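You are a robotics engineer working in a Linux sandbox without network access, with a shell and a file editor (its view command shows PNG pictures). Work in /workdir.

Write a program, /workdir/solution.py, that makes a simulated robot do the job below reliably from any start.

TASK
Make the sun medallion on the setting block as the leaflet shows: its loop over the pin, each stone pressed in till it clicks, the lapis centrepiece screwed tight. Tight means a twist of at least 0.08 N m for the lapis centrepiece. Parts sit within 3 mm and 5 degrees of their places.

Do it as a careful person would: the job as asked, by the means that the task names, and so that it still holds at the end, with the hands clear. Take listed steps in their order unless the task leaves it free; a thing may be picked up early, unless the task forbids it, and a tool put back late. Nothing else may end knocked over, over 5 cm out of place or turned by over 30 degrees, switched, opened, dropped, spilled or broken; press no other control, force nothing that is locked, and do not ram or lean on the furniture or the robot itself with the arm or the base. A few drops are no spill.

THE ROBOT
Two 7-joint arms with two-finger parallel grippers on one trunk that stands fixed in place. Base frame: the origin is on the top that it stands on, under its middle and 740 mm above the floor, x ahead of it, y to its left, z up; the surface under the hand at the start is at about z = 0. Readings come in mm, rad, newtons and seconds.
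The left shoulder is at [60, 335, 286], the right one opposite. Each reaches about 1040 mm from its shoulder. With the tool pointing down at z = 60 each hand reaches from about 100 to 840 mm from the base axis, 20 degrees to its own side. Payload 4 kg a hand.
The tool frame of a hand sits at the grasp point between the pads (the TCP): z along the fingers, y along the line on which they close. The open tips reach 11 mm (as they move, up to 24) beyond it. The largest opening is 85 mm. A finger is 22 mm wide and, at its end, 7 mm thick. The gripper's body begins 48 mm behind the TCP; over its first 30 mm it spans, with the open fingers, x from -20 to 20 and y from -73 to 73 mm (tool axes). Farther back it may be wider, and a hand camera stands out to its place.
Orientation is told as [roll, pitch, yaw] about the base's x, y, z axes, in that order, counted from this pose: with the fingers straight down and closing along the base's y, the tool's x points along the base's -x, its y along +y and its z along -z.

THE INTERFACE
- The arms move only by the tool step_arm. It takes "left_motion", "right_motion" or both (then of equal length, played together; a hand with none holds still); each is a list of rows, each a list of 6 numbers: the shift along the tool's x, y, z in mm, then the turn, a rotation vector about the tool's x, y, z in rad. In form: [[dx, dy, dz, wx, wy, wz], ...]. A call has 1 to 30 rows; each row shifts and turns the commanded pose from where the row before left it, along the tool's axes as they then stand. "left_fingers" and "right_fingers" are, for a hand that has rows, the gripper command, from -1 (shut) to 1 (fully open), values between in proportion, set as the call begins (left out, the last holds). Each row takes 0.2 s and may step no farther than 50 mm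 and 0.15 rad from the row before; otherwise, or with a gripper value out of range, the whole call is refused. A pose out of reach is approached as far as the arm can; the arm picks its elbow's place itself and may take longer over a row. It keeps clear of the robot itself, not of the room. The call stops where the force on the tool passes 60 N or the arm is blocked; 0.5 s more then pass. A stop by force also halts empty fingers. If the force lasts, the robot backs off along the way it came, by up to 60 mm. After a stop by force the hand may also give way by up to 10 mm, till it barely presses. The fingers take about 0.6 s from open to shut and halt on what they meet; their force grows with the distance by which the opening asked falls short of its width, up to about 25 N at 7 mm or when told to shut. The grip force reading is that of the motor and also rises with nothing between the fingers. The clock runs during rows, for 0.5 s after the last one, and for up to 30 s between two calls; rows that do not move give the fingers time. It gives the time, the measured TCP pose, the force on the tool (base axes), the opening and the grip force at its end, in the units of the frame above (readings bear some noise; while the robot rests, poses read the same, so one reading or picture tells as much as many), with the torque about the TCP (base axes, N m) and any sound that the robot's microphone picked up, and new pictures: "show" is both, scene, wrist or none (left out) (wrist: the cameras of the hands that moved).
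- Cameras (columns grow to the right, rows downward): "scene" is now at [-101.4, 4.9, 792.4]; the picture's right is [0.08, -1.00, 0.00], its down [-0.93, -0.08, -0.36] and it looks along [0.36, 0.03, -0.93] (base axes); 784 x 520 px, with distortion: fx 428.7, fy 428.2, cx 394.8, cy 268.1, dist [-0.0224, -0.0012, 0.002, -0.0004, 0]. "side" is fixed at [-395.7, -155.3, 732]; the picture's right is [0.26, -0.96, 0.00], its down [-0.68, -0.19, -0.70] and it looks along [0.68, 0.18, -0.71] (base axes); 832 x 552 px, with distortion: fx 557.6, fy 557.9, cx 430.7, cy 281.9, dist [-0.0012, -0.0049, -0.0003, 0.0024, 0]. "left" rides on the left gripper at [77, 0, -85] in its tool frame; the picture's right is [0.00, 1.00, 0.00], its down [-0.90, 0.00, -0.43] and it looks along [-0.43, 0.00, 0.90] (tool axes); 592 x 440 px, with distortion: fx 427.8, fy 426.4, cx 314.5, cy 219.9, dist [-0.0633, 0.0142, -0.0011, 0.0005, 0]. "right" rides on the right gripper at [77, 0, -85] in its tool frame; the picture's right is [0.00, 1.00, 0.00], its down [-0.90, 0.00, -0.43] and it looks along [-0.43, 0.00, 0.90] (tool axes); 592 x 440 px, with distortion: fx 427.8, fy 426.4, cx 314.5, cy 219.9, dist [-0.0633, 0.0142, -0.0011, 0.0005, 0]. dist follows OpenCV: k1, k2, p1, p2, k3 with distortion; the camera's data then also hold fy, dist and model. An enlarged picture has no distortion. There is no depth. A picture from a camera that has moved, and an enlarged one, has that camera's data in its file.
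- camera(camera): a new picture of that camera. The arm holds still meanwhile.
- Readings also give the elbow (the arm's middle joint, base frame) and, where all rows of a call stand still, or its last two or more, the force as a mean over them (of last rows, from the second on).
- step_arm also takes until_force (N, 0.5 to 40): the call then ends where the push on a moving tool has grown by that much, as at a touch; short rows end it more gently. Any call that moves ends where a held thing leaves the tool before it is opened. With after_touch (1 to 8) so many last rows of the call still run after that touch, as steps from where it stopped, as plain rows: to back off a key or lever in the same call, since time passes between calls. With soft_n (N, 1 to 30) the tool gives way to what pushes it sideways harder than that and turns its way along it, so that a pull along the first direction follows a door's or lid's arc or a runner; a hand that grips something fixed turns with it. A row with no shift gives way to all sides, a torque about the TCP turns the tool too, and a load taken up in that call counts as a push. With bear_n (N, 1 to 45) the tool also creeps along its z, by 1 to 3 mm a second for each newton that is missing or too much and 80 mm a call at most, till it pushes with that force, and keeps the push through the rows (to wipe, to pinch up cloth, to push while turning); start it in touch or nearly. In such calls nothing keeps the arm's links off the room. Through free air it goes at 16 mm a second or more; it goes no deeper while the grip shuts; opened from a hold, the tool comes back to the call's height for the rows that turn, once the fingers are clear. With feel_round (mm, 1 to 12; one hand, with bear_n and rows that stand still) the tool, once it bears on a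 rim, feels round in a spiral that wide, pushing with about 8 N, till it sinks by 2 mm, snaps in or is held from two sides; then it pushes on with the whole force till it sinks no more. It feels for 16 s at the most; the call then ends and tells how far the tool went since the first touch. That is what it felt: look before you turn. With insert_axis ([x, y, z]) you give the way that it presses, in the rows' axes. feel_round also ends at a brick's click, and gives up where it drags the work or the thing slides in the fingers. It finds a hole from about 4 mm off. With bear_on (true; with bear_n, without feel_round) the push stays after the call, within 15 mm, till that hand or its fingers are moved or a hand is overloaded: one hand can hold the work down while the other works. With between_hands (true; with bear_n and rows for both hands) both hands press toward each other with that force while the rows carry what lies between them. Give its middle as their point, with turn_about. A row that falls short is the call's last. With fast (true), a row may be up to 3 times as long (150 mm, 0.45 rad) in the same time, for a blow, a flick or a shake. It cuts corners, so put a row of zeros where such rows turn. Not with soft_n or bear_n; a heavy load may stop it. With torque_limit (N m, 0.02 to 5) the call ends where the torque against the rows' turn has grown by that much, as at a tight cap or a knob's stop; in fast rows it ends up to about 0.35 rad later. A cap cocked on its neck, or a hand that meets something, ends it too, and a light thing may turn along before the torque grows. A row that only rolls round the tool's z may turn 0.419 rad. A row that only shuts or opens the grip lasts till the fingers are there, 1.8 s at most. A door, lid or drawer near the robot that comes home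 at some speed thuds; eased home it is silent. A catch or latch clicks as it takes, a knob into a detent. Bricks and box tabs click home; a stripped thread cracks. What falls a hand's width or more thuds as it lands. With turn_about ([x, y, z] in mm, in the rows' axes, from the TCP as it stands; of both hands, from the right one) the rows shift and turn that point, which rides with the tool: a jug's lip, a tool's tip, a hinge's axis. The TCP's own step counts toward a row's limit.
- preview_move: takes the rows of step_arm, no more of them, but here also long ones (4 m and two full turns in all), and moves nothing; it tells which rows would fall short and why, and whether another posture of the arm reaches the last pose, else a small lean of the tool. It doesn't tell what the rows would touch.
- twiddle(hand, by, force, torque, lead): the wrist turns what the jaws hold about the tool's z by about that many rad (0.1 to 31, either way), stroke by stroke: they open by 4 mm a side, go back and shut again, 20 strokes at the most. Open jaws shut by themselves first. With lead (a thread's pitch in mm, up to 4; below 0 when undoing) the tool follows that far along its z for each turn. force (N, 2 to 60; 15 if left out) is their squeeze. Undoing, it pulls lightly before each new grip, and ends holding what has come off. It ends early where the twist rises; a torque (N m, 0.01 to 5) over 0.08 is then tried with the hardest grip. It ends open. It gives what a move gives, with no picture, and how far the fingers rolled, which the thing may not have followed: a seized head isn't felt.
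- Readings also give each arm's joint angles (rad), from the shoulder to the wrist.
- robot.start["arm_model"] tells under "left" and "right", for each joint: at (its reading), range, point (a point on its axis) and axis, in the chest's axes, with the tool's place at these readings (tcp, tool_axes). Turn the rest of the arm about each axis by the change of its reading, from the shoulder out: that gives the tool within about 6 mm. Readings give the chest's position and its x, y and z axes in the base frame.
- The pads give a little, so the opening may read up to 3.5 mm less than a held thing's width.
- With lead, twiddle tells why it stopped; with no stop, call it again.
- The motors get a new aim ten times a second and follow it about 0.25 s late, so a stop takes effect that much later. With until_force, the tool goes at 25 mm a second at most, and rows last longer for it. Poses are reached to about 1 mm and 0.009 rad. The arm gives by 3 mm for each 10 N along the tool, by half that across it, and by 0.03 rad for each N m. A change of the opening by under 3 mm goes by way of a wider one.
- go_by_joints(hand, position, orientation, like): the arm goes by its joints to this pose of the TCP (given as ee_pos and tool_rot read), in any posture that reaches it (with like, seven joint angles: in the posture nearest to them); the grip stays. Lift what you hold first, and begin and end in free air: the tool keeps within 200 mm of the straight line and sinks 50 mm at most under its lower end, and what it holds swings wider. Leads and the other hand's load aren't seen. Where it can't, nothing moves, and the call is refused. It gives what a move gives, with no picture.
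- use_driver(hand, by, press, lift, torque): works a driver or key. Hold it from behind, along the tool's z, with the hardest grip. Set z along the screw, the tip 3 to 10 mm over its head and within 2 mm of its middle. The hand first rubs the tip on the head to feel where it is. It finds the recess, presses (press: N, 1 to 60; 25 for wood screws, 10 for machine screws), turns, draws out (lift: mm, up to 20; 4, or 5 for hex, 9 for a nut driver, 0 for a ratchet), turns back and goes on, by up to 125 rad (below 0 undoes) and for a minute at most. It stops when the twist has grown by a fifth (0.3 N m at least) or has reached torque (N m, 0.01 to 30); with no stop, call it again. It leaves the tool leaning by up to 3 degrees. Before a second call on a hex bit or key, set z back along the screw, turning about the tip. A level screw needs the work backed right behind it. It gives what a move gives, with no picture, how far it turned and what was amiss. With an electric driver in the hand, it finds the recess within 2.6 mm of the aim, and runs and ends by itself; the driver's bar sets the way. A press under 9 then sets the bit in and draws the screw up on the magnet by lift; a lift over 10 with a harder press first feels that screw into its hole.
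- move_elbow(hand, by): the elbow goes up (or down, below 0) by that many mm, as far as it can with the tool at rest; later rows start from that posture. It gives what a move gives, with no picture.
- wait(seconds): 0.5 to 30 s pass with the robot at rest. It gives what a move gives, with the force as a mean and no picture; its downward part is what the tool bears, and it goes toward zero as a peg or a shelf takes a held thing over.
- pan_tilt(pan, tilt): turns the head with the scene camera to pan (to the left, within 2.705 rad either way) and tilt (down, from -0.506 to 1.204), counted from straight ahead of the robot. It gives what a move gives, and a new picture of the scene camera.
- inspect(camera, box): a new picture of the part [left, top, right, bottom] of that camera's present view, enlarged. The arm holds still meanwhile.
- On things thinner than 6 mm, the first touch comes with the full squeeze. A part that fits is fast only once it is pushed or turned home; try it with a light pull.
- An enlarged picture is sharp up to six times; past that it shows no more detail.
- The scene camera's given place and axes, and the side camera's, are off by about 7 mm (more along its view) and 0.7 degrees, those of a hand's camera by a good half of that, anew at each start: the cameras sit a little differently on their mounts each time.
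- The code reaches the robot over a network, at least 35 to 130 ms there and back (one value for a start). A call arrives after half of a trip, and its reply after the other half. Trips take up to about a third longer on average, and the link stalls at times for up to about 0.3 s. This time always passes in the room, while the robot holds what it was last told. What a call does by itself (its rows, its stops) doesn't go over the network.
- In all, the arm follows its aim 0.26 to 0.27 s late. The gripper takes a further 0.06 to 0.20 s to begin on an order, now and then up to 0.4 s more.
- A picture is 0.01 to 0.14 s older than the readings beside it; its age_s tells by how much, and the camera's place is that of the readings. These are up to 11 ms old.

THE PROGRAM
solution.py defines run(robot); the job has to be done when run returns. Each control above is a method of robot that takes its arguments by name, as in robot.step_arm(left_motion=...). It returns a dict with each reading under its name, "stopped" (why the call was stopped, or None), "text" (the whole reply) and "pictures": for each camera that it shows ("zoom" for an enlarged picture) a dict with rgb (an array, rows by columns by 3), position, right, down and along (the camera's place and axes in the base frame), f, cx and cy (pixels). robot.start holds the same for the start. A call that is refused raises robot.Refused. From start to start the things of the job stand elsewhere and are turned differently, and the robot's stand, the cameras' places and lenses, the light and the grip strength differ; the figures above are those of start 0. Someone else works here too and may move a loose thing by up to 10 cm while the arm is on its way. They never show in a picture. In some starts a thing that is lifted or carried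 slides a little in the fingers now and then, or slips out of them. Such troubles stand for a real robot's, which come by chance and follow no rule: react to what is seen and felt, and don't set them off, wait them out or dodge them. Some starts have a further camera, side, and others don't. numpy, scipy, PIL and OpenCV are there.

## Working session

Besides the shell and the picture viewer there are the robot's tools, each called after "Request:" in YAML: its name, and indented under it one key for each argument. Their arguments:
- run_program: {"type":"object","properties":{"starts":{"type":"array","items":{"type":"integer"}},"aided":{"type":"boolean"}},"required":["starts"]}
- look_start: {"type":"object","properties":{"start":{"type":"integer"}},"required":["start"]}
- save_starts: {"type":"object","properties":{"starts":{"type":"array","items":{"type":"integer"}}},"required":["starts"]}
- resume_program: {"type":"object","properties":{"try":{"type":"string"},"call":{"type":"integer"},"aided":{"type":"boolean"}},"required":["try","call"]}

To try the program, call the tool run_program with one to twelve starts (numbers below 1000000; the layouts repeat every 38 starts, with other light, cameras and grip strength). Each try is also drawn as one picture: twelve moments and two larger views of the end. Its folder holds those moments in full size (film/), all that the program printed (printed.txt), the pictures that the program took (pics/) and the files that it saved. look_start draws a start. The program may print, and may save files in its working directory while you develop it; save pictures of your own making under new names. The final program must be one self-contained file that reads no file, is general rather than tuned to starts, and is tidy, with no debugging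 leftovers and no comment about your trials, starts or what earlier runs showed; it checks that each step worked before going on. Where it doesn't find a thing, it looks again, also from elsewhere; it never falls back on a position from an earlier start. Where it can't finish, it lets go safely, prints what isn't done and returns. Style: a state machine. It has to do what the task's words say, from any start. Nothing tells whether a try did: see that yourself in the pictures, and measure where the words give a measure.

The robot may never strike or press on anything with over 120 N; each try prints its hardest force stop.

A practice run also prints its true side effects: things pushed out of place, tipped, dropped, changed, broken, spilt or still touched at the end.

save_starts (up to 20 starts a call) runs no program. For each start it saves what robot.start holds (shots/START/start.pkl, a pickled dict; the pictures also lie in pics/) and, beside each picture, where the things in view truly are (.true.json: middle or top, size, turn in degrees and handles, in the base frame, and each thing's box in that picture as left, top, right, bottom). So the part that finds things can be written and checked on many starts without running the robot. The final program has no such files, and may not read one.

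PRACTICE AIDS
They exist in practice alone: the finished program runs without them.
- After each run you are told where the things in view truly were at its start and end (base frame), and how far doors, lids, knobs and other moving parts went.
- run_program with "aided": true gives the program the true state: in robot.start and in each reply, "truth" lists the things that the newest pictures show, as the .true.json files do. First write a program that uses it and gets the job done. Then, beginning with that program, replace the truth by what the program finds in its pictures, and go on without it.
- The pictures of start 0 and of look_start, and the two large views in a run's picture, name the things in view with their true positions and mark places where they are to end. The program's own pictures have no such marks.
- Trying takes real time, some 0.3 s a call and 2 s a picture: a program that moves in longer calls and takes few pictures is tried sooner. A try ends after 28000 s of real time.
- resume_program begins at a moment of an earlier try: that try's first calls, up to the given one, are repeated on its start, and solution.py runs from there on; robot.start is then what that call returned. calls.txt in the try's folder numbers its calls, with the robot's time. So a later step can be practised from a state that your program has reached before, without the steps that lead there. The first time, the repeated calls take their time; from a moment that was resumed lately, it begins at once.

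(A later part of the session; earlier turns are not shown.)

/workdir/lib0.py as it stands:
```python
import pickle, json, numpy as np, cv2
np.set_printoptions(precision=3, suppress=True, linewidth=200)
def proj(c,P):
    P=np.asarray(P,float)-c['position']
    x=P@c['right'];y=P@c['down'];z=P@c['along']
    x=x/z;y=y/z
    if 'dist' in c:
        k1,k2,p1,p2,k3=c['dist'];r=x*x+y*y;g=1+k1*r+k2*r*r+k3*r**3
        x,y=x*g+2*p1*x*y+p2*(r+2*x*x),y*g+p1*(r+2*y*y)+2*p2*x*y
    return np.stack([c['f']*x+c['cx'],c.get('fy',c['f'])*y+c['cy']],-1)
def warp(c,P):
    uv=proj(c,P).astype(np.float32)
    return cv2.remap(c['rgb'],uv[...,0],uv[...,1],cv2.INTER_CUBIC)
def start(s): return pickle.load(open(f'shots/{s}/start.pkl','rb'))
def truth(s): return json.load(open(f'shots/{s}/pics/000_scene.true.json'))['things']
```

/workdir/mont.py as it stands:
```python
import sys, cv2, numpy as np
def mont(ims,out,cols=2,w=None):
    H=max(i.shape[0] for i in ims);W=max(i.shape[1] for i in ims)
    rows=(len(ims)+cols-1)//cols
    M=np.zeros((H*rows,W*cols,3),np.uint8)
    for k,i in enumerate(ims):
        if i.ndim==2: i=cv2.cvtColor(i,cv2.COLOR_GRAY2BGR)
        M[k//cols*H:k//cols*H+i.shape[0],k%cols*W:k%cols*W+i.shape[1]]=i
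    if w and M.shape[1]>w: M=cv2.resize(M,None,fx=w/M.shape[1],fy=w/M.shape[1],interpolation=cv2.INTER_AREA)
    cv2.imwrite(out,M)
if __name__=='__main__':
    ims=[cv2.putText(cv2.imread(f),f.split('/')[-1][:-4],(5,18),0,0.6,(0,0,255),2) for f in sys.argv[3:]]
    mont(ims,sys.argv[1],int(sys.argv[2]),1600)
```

View /workdir/v/a.png

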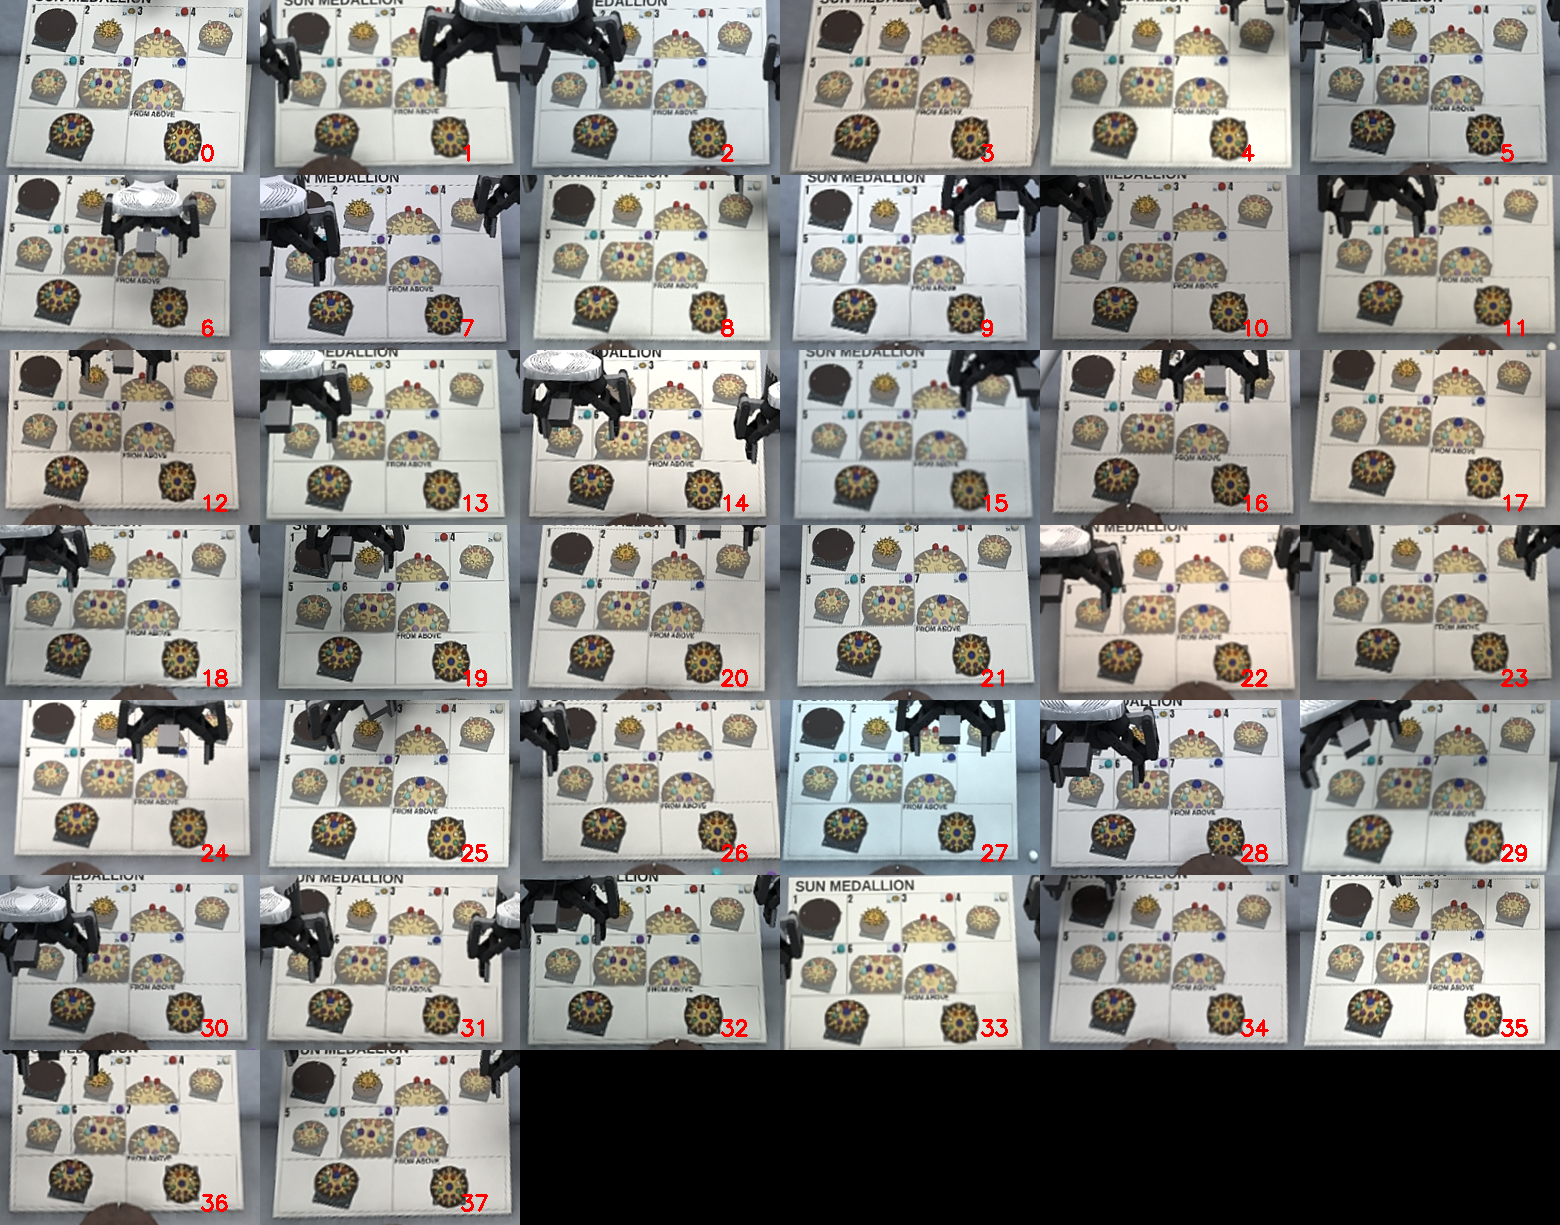

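View /workdir/v/b.png

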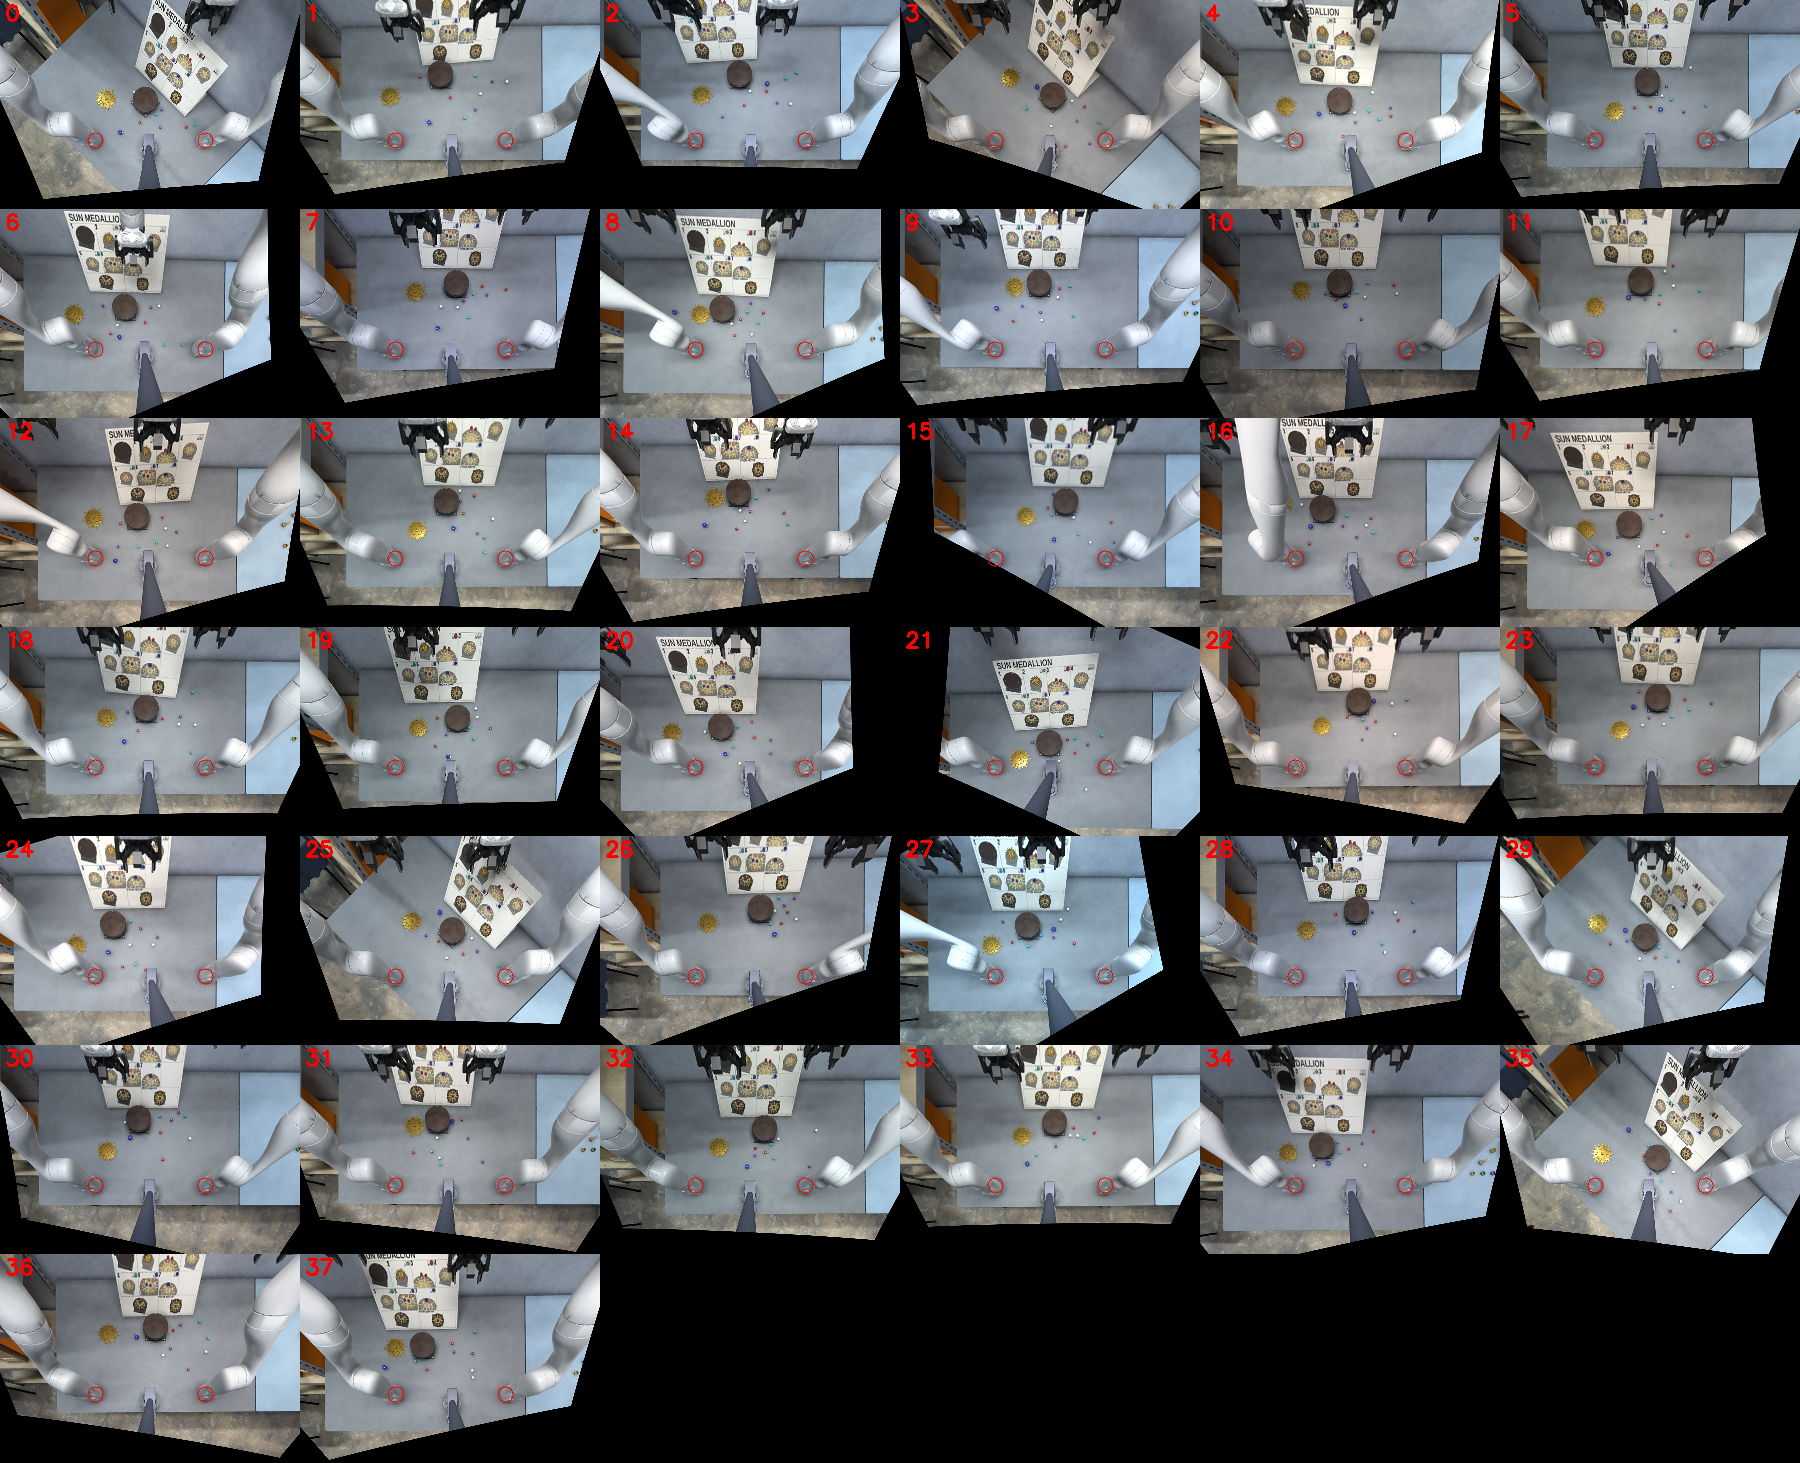

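```bash
cd /workdir; mkdir -p dev; cat > dev/base.py <<'E'
import numpy as np, pickle
from scipy.spatial.transform import Rotation as Rot
np.set_printoptions(precision=3, suppress=True, linewidth=200)
R0=np.diag([-1.,1,-1])
def toolR(rpy): return Rot.from_euler('xyz',rpy).as_matrix()@R0
LOG=[]
class H:
    def __init__(s,robot,name):
        s.r=robot;s.n=name;s.st=robot.start;s.sync()
    def sync(s): s.p,s.R=s.meas()
    def meas(s): return np.array(s.st[s.n+'_ee_pos']),toolR(s.st[s.n+'_tool_rot'])
    def rows(s,p,R,v=40,w=0.14):
        rv=Rot.from_matrix(s.R.T@R).as_rotvec()
        n=int(max(np.linalg.norm(p-s.p)/v,np.linalg.norm(rv)/w))+1
        out=[]
        for i in range(n):
            Ri=s.R@Rot.from_rotvec(rv*i/n).as_matrix()
            out.append([float(x) for x in list(Ri.T@(p-s.p)/n)+list(rv/n)])
        return out
    def go(s,p=None,rpy=None,v=40,w=0.14,g=None,still=0,R=None,tag='',**k):
        p=s.p if p is None else np.array(p,float)
        if R is None: R=s.R if rpy is None else toolR(rpy)
        rows=s.rows(p,R,v,w)+[[0]*6]*still
        if g is not None: k[s.n+'_fingers']=g
        while rows:
            s.st=s.r.step_arm(**{s.n+'_motion':rows[:30]},**k);rows=rows[30:]
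            if s.st['stopped']: break
        s.p,s.R=p,R
        s.rep(tag)
        if s.st['stopped']: s.sync()
        return s.st
    def rep(s,tag=''):
        p,R=s.meas();n=s.n;st=s.st
        ex=[l for l in st['text'].split('\n') if not l.startswith(('time_s','left','right','chest','head'))]
        print(f"{tag} t{st['time_s']} p{p} e{np.round(p-s.p,1)} r{Rot.from_matrix(R@s.R.T).as_rotvec()} F{st[n+'_force']} T{st[n+'_wrist_torque']} g{st[n+'_finger_gap']}/{st[n+'_finger_force']}",st['stopped'] or '',ex or '')
    def wait(s,t=1): s.st=s.r.wait(seconds=t);s.rep('wait')
    def pic(s,tag,box=None):
        st=s.r.inspect(camera=s.n,box=box) if box else s.r.camera(camera=s.n)
        c=st['pictures']['zoom' if box else s.n]
        LOG.append(dict(tag=tag,hand=s.n,pic=c,st={k:v for k,v in st.items() if k!='pictures'},cmd=(s.p,s.R)))
        return st
def dump(): pickle.dump(LOG,open('log.pkl','wb'))
def find(st,name): return [t for t in st['truth'] if t['name'].startswith(name)] if isinstance(st['truth'],list) else [t for t in st['truth']['things'] if t['name'].startswith(name)]
E
cat > dev/e1.py <<'E'
def run(robot):
    L=H(robot,'left');Rr=H(robot,'right')
    print(str(robot.start['truth'])[:300])
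    Rr.go([330,-420,380],[0,0,0]);Rr.wait();Rr.wait()
    L.go([400,300,300],[0,0,0]);L.go([416,298,110]);L.wait();L.wait()
    st=L.pic('pl');c=np.array(find(st,'brass')[0]['centre']);print(c)
    L.go([c[0],c[1],45],still=3);st=L.pic('pl');c=np.array(find(st,'brass')[0]['centre']);print(c)
    for yaw,z in[(0,75),(-1.2,75),(-2.4,75),(-1.2,150),(0,150),(1.0,75)]:
        L.go([c[0],c[1],z],[0,0,yaw],still=4);L.pic('plate',[100,60,520,372] if z<100 else [160,40,470,270])
    L.go([c[0]+60,c[1],50],[0,0.6,0],still=4);L.pic('plate',[100,60,520,372])
    L.go([c[0],c[1],100],[0,0,0])
    # finger length
    L.go([300,150,100],[0,0,0]);L.go([300,150,40])
    for g in(1,0.2,-0.3,-0.6,-1):
        L.go([300,150,35],g=g,still=6);L.pic('fing')
        L.go([300,150,5],v=2,until_force=3,tag=f'touch {g}');L.wait()
        L.go([300,150,35]);L.wait()
    L.go([300,150,130],g=1)
    L.go([420,20,130],still=4);L.pic('block')
    L.go([420,20,110],g=-1,still=4)
    L.go([420,20,50],v=2,until_force=3,tag='touch block');L.wait()
    L.go([420,20,130],g=1)
    for yaw in(-1.2,0,1.2):
        L.go([425,20,140],[0,0,yaw],still=4);L.pic('block',[80,20,550,370])
    L.go([425,20,140],[0,0,0])
    L.go([380,20,90],[0,-0.7,0],still=4);L.pic('block')
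    dump()
E
cat dev/base.py dev/e1.py > solution.py
```

```text
(no output)
```

Request:
run_program:
  starts: [10]
  aided: true

```text
start 10: the program ran to its end; ended at 108 s after 73 calls; force stops 0; side effects: none; picture: runs/004_start10/film.png
truly, at the start (base frame, mm): brass sun plate middle [416.0, 298.0, 10.0], turned -2.0 degrees; carnelian stone middle [356.0, 92.0, 7.0], turned 18.0 degrees; carnelian stone middle [442.0, -254.0, 7.0], turned -1.0 degrees; howlite stone middle [390.0, -268.0, 7.0], turned 66.0 degrees; howlite stone middle [370.0, -80.0, 7.0], turned 18.0 degrees; turquoise stone middle [399.0, -35.0, 7.0], turned -89.0 degrees; turquoise stone middle [453.0, -99.0, 7.0], turned -144.0 degrees; amethyst stone middle [241.0, -59.0, 7.0], turned 2.0 degrees; amethyst stone middle [391.0, 153.0, 7.0], turned 129.0 degrees; lapis centrepiece middle [319.0, 34.0, 10.0], turned -122.0 degrees; leaflet middle [636.0, 65.0, 133.0], turned -90.0 degrees
truly, at the end (base frame, mm): brass sun plate middle [416.0, 298.0, 10.0], turned -2.0 degrees; carnelian stone middle [356.0, 92.0, 7.0], turned 18.0 degrees; carnelian stone middle [442.0, -254.0, 7.0], turned -1.0 degrees; howlite stone middle [390.0, -268.0, 7.0], turned 66.0 degrees; howlite stone middle [370.0, -80.0, 7.0], turned 18.0 degrees; turquoise stone middle [399.0, -35.0, 7.0], turned -89.0 degrees; turquoise stone middle [453.0, -99.0, 7.0], turned -144.0 degrees; amethyst stone middle [241.0, -59.0, 7.0], turned 2.0 degrees; amethyst stone middle [391.0, 153.0, 7.0], turned 129.0 degrees; lapis centrepiece middle [319.0, 34.0, 10.0], turned -122.0 degrees; leaflet middle [636.0, 65.0, 133.0], turned -90.0 degrees
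'hardest press of base, trunk or arm so far: 69 N', 'stops so far: 1']
 t82.0 p[300.2 150.3 131.2] e[0.2 0.3 1.2] r[-0.002 -0.    -0.002] F[0.3, 0.5, -0.6] T[0.0, 0.02, -0.04] g85.3/0.0  ['hardest press of base, trunk or arm so far: 69 N', 'stops so far: 1']
 t84.4 p[420.4  20.7 131.1] e[0.4 0.7 1.1] r[-0.     0.002 -0.002] F[0.1, 0.2, 0.6] T[0.03, 0.02, 0.0] g85.3/0.0  ['hardest press of base, trunk or arm so far: 69 N', 'stops so far: 1']
 t86.0 p[418.8  20.5 110.7] e[-1.2  0.5  0.7] r[-0.     0.004 -0.002] F[0.9, -0.3, 0.1] T[-0.01, -0.05, 0.01] g0.1/17.9  ['hardest press of base, trunk or arm so far: 69 N', 'stops so far: 1']
touch block t90.4 p[420.1  19.3  78. ] e[ 0.1 -0.7 28. ] r[-0.     0.004 -0.002] F[-0.4, 1.1, 0.3] T[0.03, -0.02, -0.01] g0.1/18.1 stopped in row 19 (left hand): the force on the tool changed by as much as was asked; the commanded pose now lies on the row's line, as far along as the tool got ['hardest press of base, trunk or arm so far: 69 N', 'stops so far: 1', "stopped in row 19 (left hand): the force on the tool changed by as much as was asked; the commanded pose now lies on the row's line, as far along as the tool got"]
wait t92.0 p[420.1  19.3  78. ] e[0. 0. 0.] r[0. 0. 0.] F[-0.6, 0.5, 1.7] T[0.0, -0.02, 0.0] g0.1/17.7  ['hardest press of base, trunk or arm so far: 69 N', 'stops so far: 1']
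 t93.1 p[418.2  18.7 129.5] e[-1.8 -1.3 -0.5] r[ 0.004 -0.004 -0.002] F[-0.8, -0.6, -0.1] T[0.05, -0.01, -0.02] g85.1/0.0  ['hardest press of base, trunk or arm so far: 69 N', 'stops so far: 1']
 t96.2 p[424.7  20.3 139.7] e[-0.3  0.3 -0.3] r[-0.002 -0.001 -0.001] F[0.2, 1.2, 0.1] T[0.02, -0.01, 0.02] g85.1/0.1  ['hardest press of base, trunk or arm so far: 69 N', 'stops so far: 1']
 t99.5 p[424.2  20.5 139.6] e[-0.8  0.5 -0.4] r[ 0.002 -0.005  0.002] F[0.5, 0.4, 0.2] T[0.05, -0.01, 0.0] g85.1/0.0  ['hardest press of base, trunk or arm so far: 69 N', 'stops so far: 1']
 t102.7 p[424.2  20.5 140.3] e[-0.8  0.5  0.3] r[ 0.001 -0.004  0.001] F[-0.4, 0.3, -0.4] T[0.01, 0.0, -0.01] g85.1/0.1  ['hardest press of base, trunk or arm so far: 69 N', 'stops so far: 1']
 t105.2 p[424.5  20.5 139.1] e[-0.5  0.5 -0.9] r[-0.004  0.     0.   ] F[-0.8, 0.3, -0.8] T[-0.01, 0.02, 0.04] g85.1/0.1  ['hardest press of base, trunk or arm so far: 69 N', 'stops so far: 1']
 t107.7 p[378.9  20.2  89.2] e[-1.1  0.2 -0.8] r[ 0.005 -0.002  0.004] F[-0.6, -0.3, -0.6] T[0.0, 0.02, 0.02] g85.1/0.1  ['hardest press of base, trunk or arm so far: 69 N', 'stops so far: 1']
```

```bash
cd /workdir; sed -e "s/'hardest press[^']*', //; s/, \"stopped in[^\"]*\"//" runs/004_start10/printed.txt | cut -c1-330 | head -48
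```

```text
[{'name': 'brass sun plate', 'centre': [416.0, 298.0, 10.0], 'size': [138.0, 139.0, 20.0], 'yaw': -2.0, 'tilt': 0, 'foot_top_z': [0.0, 20.0]}, {'name': 'carnelian stone', 'centre': [356.0, 92.0, 7.0], 'size': [16.0, 16.0, 15.0], 'yaw': 18.0, 'tilt': 0, 'foot_top_z': [0.0, 15.0]}, {'name': 'carnelian
 t2.7 p[ 332.9 -418.4  381.7] e[2.9 1.6 1.7] r[0. 0. 0.] F[0.0, 0.4, 0.7] T[0.01, -0.01, 0.02] g85.1/0.0  
wait t4.3 p[ 332.9 -418.5  381.7] e[2.9 1.5 1.7] r[0. 0. 0.] F[-0.4, -0.1, 0.4] T[0.0, -0.02, 0.02] g85.1/0.0  
wait t5.8 p[ 332.9 -418.5  381.7] e[2.9 1.5 1.7] r[0. 0. 0.] F[0.1, -0.4, 0.4] T[-0.02, 0.03, 0.0] g85.1/0.0  
 t7.1 p[400.5 300.  298.1] e[ 0.5  0.  -1.9] r[-0.002  0.     0.   ] F[0.0, -0.6, -0.4] T[-0.03, -0.01, -0.01] g85.1/0.0  
 t8.7 p[415.3 297.2 109.3] e[-0.7 -0.8 -0.7] r[0.    0.003 0.   ] F[0.2, -0.5, 0.2] T[-0.02, 0.03, -0.03] g85.1/0.1  
wait t10.3 p[414.9 297.1 109.3] e[-1.1 -0.9 -0.7] r[0. 0. 0.] F[-0.6, -0.4, -0.8] T[-0.01, 0.01, -0.01] g85.1/0.0  
wait t11.8 p[414.9 297.1 109.3] e[-1.1 -0.9 -0.7] r[0. 0. 0.] F[0.4, 0.7, 0.6] T[0.01, 0.04, 0.0] g85.1/0.0  
[416. 298.  10.]
 t13.4 p[414.9 297.7  44.6] e[-1.1 -0.3 -0.4] r[0. 0. 0.] F[0.6, -0.2, -0.2] T[0.01, -0.04, 0.0] g85.1/0.1  
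[416. 298.  10.]
 t15.1 p[415.8 296.6  74.5] e[-0.2 -1.4 -0.5] r[0. 0. 0.] F[0.7, 0.7, -0.7] T[0.0, 0.0, 0.0] g85.1/0.1  
 t18.4 p[416.4 298.2  74.6] e[ 0.4  0.2 -0.4] r[ 0.002  0.001 -0.001] F[-0.4, -0.4, -0.6] T[-0.06, -0.04, -0.01] g85.1/0.1  
 t20.3 p[413.9 296.8  74.8] e[-2.1 -1.2 -0.2] r[0.    0.    0.969] F[0.6, 0.3, 0.0] T[0.0, 0.02, 0.03] g85.1/0.1  
 t23.5 p[414.4 296.9 149.8] e[-1.6 -1.1 -0.2] r[ 0.001 -0.009  0.959] F[0.9, -0.1, 0.4] T[0.02, 0.0, 0.0] g85.1/0.0  
 t26.8 p[414.4 296.5 149.6] e[-1.6 -1.5 -0.4] r[ 0.002 -0.005  0.964] F[0.9, -0.3, 0.4] T[0.03, 0.02, 0.02] g85.1/0.0  
 t29.8 p[414.6 296.8  74. ] e[-1.4 -1.2 -1. ] r[ 0.003 -0.002  0.965] F[0.5, 0.5, -0.7] T[0.0, 0.03, 0.0] g85.1/0.0  
 t32.1 p[426.4 310.9  67.5] e[-49.6  12.9  17.5] r[ 0.389 -0.27   1.598] F[-0.5, -0.9, 0.0] T[0.02, 0.02, -0.01] g85.1/0.2 stopped in row 5 (left hand): the arm was blocked (upper arm on something outside); the commanded pose is now the measured one ['the left upper arm leant on something, up to 70 N', 'stops so far: 1', 'stoppe
 t35.1 p[415.5 297.8  99.9] e[-0.5 -0.2 -0.1] r[ 0.002 -0.004 -0.003] F[-0.7, -0.3, -0.2] T[0.0, -0.04, -0.04] g85.1/0.1  ['stops so far: 1']
 t36.8 p[301.6 150.1 101. ] e[1.6 0.1 1. ] r[ 0.002 -0.003  0.002] F[-0.3, -0.3, -0.1] T[0.0, 0.0, 0.01] g85.1/0.0  ['stops so far: 1']
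 t38.0 p[300.6 151.5  40.6] e[0.6 1.5 0.6] r[0.    0.    0.003] F[0.3, -0.1, -0.7] T[-0.03, -0.01, 0.04] g85.1/0.1  ['stops so far: 1']
 t40.0 p[301.  150.2  35.9] e[1.  0.2 0.9] r[ 0.    -0.002  0.003] F[-0.3, 0.0, 0.1] T[-0.01, 0.02, 0.01] g85.1/0.1  ['stops so far: 1']
touch 1 t43.6 p[299.7 150.   10.8] e[-0.3  0.   5.8] r[ 0.    -0.002  0.001] F[-0.8, -0.3, 0.4] T[-0.04, 0.03, 0.01] g85.1/0.0 stopped in row 15 (left hand): the force on the tool changed by as much as was asked; the commanded pose now lies on the row's line, as far along as the tool got ['stops so far: 1']
wait t45.1 p[299.9 149.9  10.8] e[ 0.2 -0.1  0. ] r[0. 0. 0.] F[0.2, 0.3, 0.4] T[-0.02, -0.02, 0.0] g85.1/0.1  ['stops so far: 1']
 t45.9 p[299.6 149.6  35. ] e[-0.4 -0.4  0. ] r[-0.002 -0.001  0.001] F[-0.2, 0.2, 0.5] T[0.01, 0.01, -0.05] g85.1/0.1  ['stops so far: 1']
wait t47.5 p[299.3 149.8  34.5] e[-0.7 -0.2 -0.5] r[0.    0.    0.001] F[-0.1, -0.7, 0.0] T[-0.02, 0.0, -0.01] g85.1/0.0  ['stops so far: 1']
 t49.6 p[299.3 150.   34.3] e[-0.7  0.  -0.7] r[0.    0.    0.001] F[0.7, -1.1, -0.5] T[-0.03, 0.02, 0.01] g51.1/0.1  ['stops so far: 1']
touch 0.2 t52.1 p[299.9 150.3  20.8] e[-0.1  0.3 15.8] r[0.    0.    0.001] F[-0.6, 0.1, 0.2] T[-0.06, 0.0, -0.02] g51.1/0.1 stopped in row 9 (left hand): the force on the tool changed by as much as was asked; the commanded pose now lies on the row's line, as far along as the tool got ['stops so far: 1']
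wait t53.6 p[300.2 150.2  20.8] e[ 0.3 -0.1  0. ] r[0. 0. 0.] F[-0.5, 0.7, 0.2] T[0.02, 0.0, -0.01] g51.1/0.2  ['stops so far: 1']
 t54.4 p[300.  150.2  36.2] e[0.  0.2 1.2] r[-0.    -0.     0.002] F[0.8, 0.3, 0.4] T[0.01, 0.01, -0.04] g51.1/0.1  ['stops so far: 1']
wait t55.9 p[299.9 150.   35.9] e[-0.1  0.   0.9] r[0. 0. 0.] F[0.4, 0.5, 0.0] T[0.0, -0.03, -0.01] g51.1/0.1  ['stops so far: 1']
 t58.1 p[299.9 150.   35.9] e[-0.1  0.   0.9] r[0. 0. 0.] F[0.5, 0.6, -0.2] T[-0.02, 0.0, -0.02] g29.3/0.0  ['stops so far: 1']
touch -0.3 t60.4 p[300.2 150.   23.6] e[ 0.2  0.  18.6] r[0. 0. 0.] F[-0.8, -0.2, 1.0] T[0.01, 0.0, -0.01] g29.3/0.1 stopped in row 8 (left hand): the force on the tool changed by as much as was asked; the commanded pose now lies on the row's line, as far along as the tool got ['stops so far: 1']
wait t61.9 p[301.3 150.   23.7] e[1.1 0.  0.1] r[0. 0. 0.] F[0.0, -0.5, -0.2] T[0.0, 0.0, -0.01] g29.3/0.0  ['stops so far: 1']
 t62.7 p[299.5 150.   34.5] e[-0.5  0.  -0.5] r[0. 0. 0.] F[-0.1, 0.3, 0.0] T[0.04, 0.0, -0.02] g29.3/0.0  ['stops so far: 1']
wait t64.3 p[299.7 150.   34.5] e[-0.3  0.  -0.5] r[0. 0. 0.] F[0.1, 0.3, -0.3] T[-0.01, 0.02, 0.0] g29.3/0.1  ['stops so far: 1']
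 t66.4 p[299.7 150.   34.5] e[-0.3  0.  -0.5] r[0. 0. 0.] F[0.5, -0.8, -1.5] T[-0.01, 0.02, -0.01] g17.3/0.0  ['stops so far: 1']
touch -0.6 t68.6 p[300.3 149.3  24.1] e[ 0.3 -0.7 19.1] r[-0.    -0.     0.002] F[0.6, -0.6, 0.2] T[0.0, 0.01, 0.01] g17.3/0.1 stopped in row 8 (left hand): the force on the tool changed by as much as was asked; the commanded pose now lies on the row's line, as far along as the tool got ['stops so far: 1']
wait t70.1 p[300.3 149.5  24.1] e[0.  0.2 0. ] r[ 0.     0.    -0.002] F[-0.6, 0.2, 1.0] T[0.0, 0.03, 0.01] g17.3/0.1  ['stops so far: 1']
 t70.9 p[299.5 150.9  34.8] e[-0.5  0.9 -0.2] r[0. 0. 0.] F[0.5, 0.3, -0.2] T[0.0, 0.02, -0.02] g17.3/0.0  ['stops so far: 1']
wait t72.5 p[299.5 150.8  34.7] e[-0.5  0.8 -0.3] r[ 0.     0.    -0.002] F[1.1, -0.8, -0.5] T[0.02, -0.01, 0.03] g17.3/0.0  ['stops so far: 1']
 t74.6 p[299.5 150.8  34.7] e[-0.5  0.8 -0.3] r[ 0.     0.    -0.002] F[-0.5, -0.4, 0.0] T[0.01, 0.01, 0.03] g0.1/15.0  ['stops so far: 1']
touch -1 t76.8 p[300.2 150.5  23.6] e[ 0.2  0.5 18.6] r[ 0.     0.    -0.002] F[-0.8, -0.2, 0.2] T[0.01, 0.06, 0.01] g0.1/15.9 stopped in row 8 (left hand): the force on the tool changed by as much as was asked; the commanded pose now lies on the row's line, as far along as the tool got ['stops so far: 1']
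wait t78.3 p[300.3 150.4  23.6] e[ 0.1 -0.1  0. ] r[0. 0. 0.] F[-1.0, -0.5, 0.8] T[0.02, 0.0, 0.0] g0.1/15.7  ['stops so far: 1']
 t79.1 p[299.4 149.6  35.5] e[-0.6 -0.4  0.5] r[-0.    -0.     0.002] F[0.0, -0.4, 0.6] T[-0.02, -0.01, 0.04] g0.1/16.0  ['stops so far: 1']
wait t80.7 p[299.5 149.9  35.2] e[-0.5 -0.1  0.2] r[-0.    -0.     0.002] F[-0.4, 0.0, 1.1] T[-0.03, 0.06, -0.01] g0.1/16.1  ['stops so far: 1']
 t82.0 p[300.2 150.3 131.2] e[0.2 0.3 1.2] r[-0.002 -0.    -0.002] F[0.3, 0.5, -0.6] T[0.0, 0.02, -0.04] g85.3/0.0  ['stops so far: 1']
 t84.4 p[420.4  20.7 131.1] e[0.4 0.7 1.1] r[-0.     0.002 -0.002] F[0.1, 0.2, 0.6] T[0.03, 0.02, 0.0] g85.3/0.0  ['stops so far: 1']
```

```bash
cd /workdir; ls runs/004_start10/film; cat > t4.py <<'E'
from lib0 import *
from mont import mont
L=pickle.load(open('runs/004_start10/log.pkl','rb'))
for i,e in enumerate(L):
    s=e['st'];print(i,e['tag'],s['time_s'],s['left_ee_pos'],s['left_tool_rot'],s['left_joint angles'],s['left_elbow'],e['pic']['f'])
mont([L[i]['pic']['rgb'][:,:,::-1] for i in (2,3,5,8,9,12,15,16,18)],'v/a.png',3,1600)
E
python3 t4.py
```

```text
00_0s.png
01_12s.png
02_18s.png
03_30s.png
04_44s.png
05_50s.png
06_62s.png
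07_69s.png
08_81s.png
09_92s.png
10_99s.png
11_108s.pngTraceback (most recent call last):
  File "/workdir/t4.py", line 5, in <module>
    s=e['st'];print(i,e['tag'],s['time_s'],s['left_ee_pos'],s['left_tool_rot'],s['left_joint angles'],s['left_elbow'],e['pic']['f'])
                               ~^^^^^^^^^^
KeyError: 'time_s'
```

View /workdir/v/a.png

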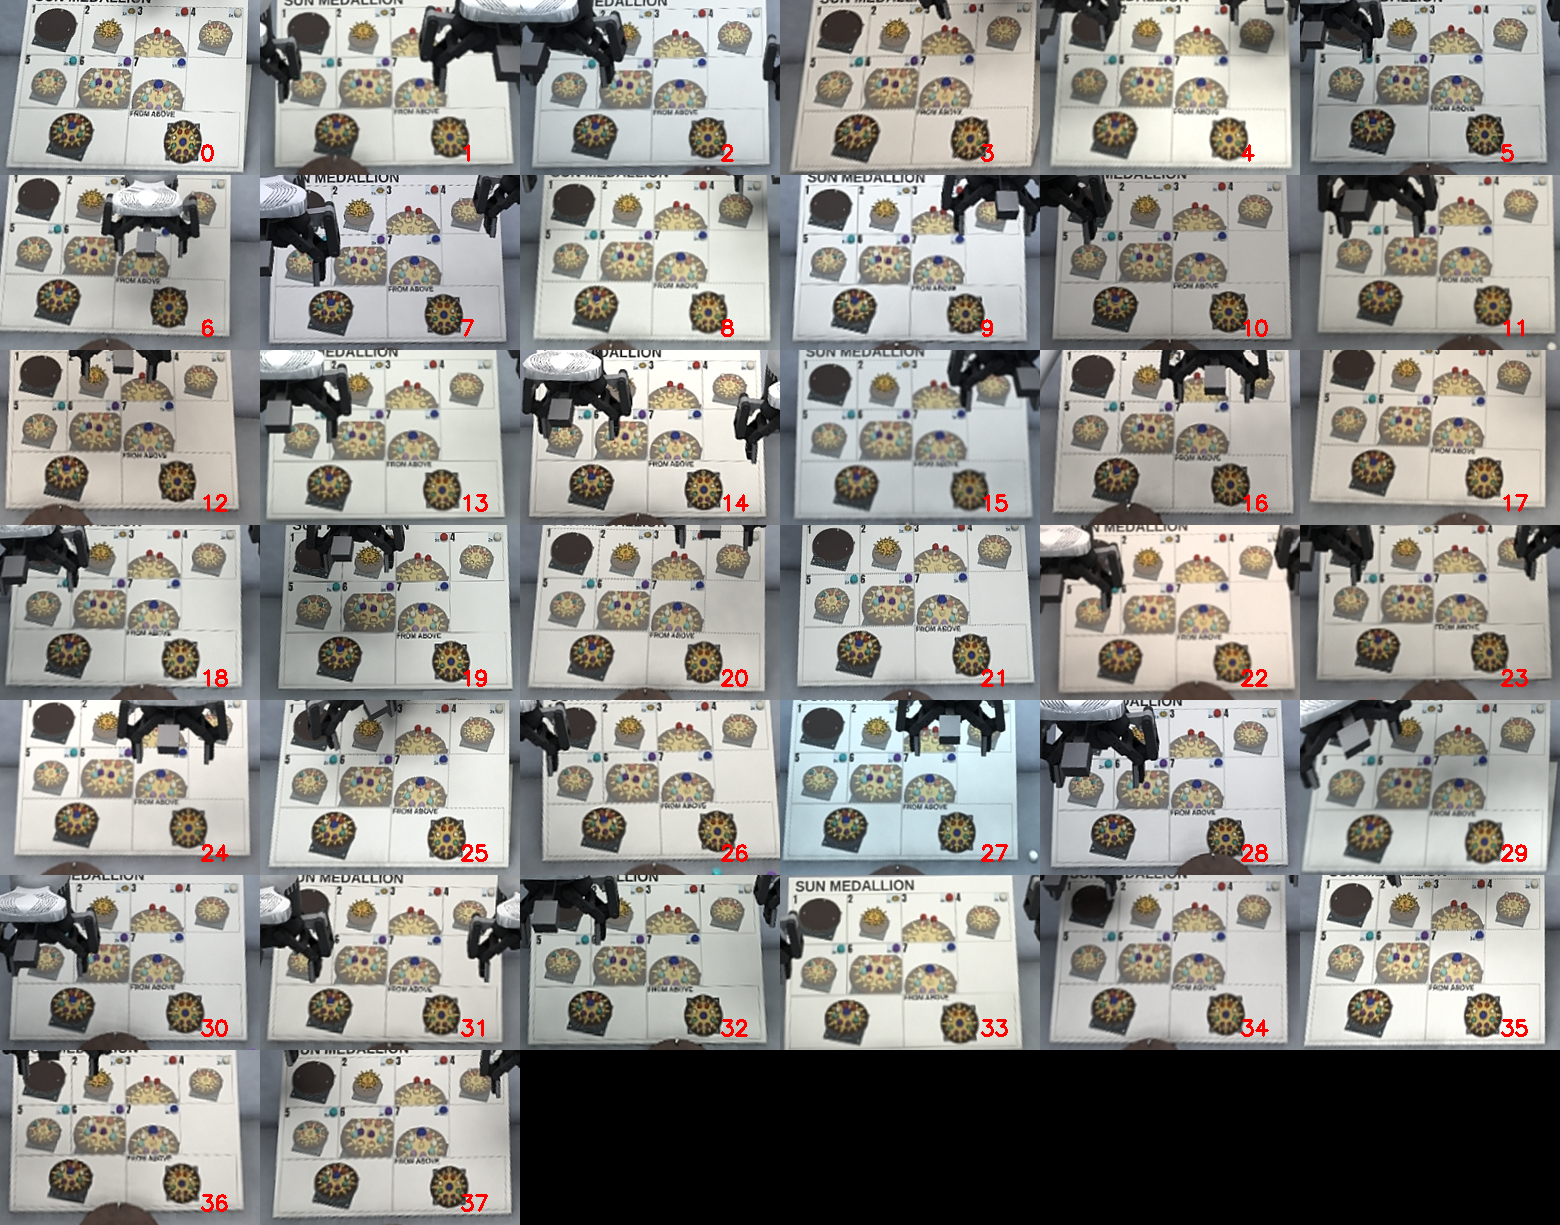

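View /workdir/runs/004_start10/film.png

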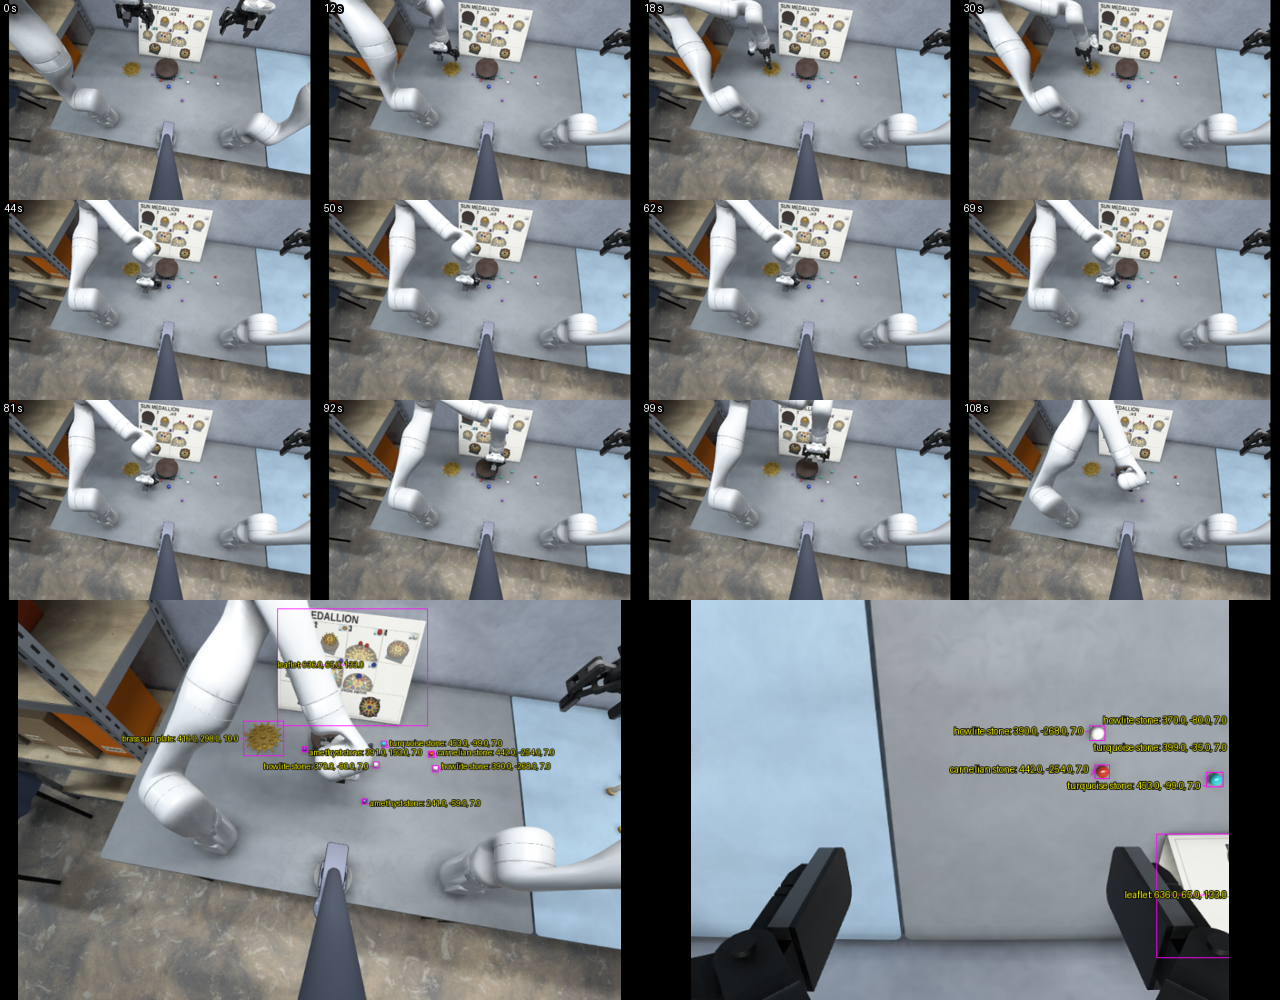

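```bash
cd /workdir; cat > t4.py <<'E'
from lib0 import *
from mont import mont
L=pickle.load(open('runs/004_start10/log.pkl','rb'))
print(L[2]['st'].keys(),L[2]['st']['text'],repr(L[2]['pic']['right'].tolist()),L[2]['pic']['position'].tolist(),L[2]['pic']['f'],L[2]['pic']['cx'])
print([(i,e['tag']) for i,e in enumerate(L)])
mont([L[i]['pic']['rgb'][:,:,::-1] for i in (2,3,5,8,9,12,15,16,18)],'v/c.png',3,1600)
E
python3 t4.py
```

```text
dict_keys(['stopped', 'text', '1.38 times; it has an f, cx and cy of its own', 'truth']) 1.38 times; it has an f, cx and cy of its own [0.0011, 1.0, 0.0013] [339.0, 296.8, 158.7] 589.0 302.7
[(0, 'pl'), (1, 'pl'), (2, 'plate'), (3, 'plate'), (4, 'plate'), (5, 'plate'), (6, 'plate'), (7, 'plate'), (8, 'plate'), (9, 'fing'), (10, 'fing'), (11, 'fing'), (12, 'fing'), (13, 'fing'), (14, 'block'), (15, 'block'), (16, 'block'), (17, 'block'), (18, 'block')]
```

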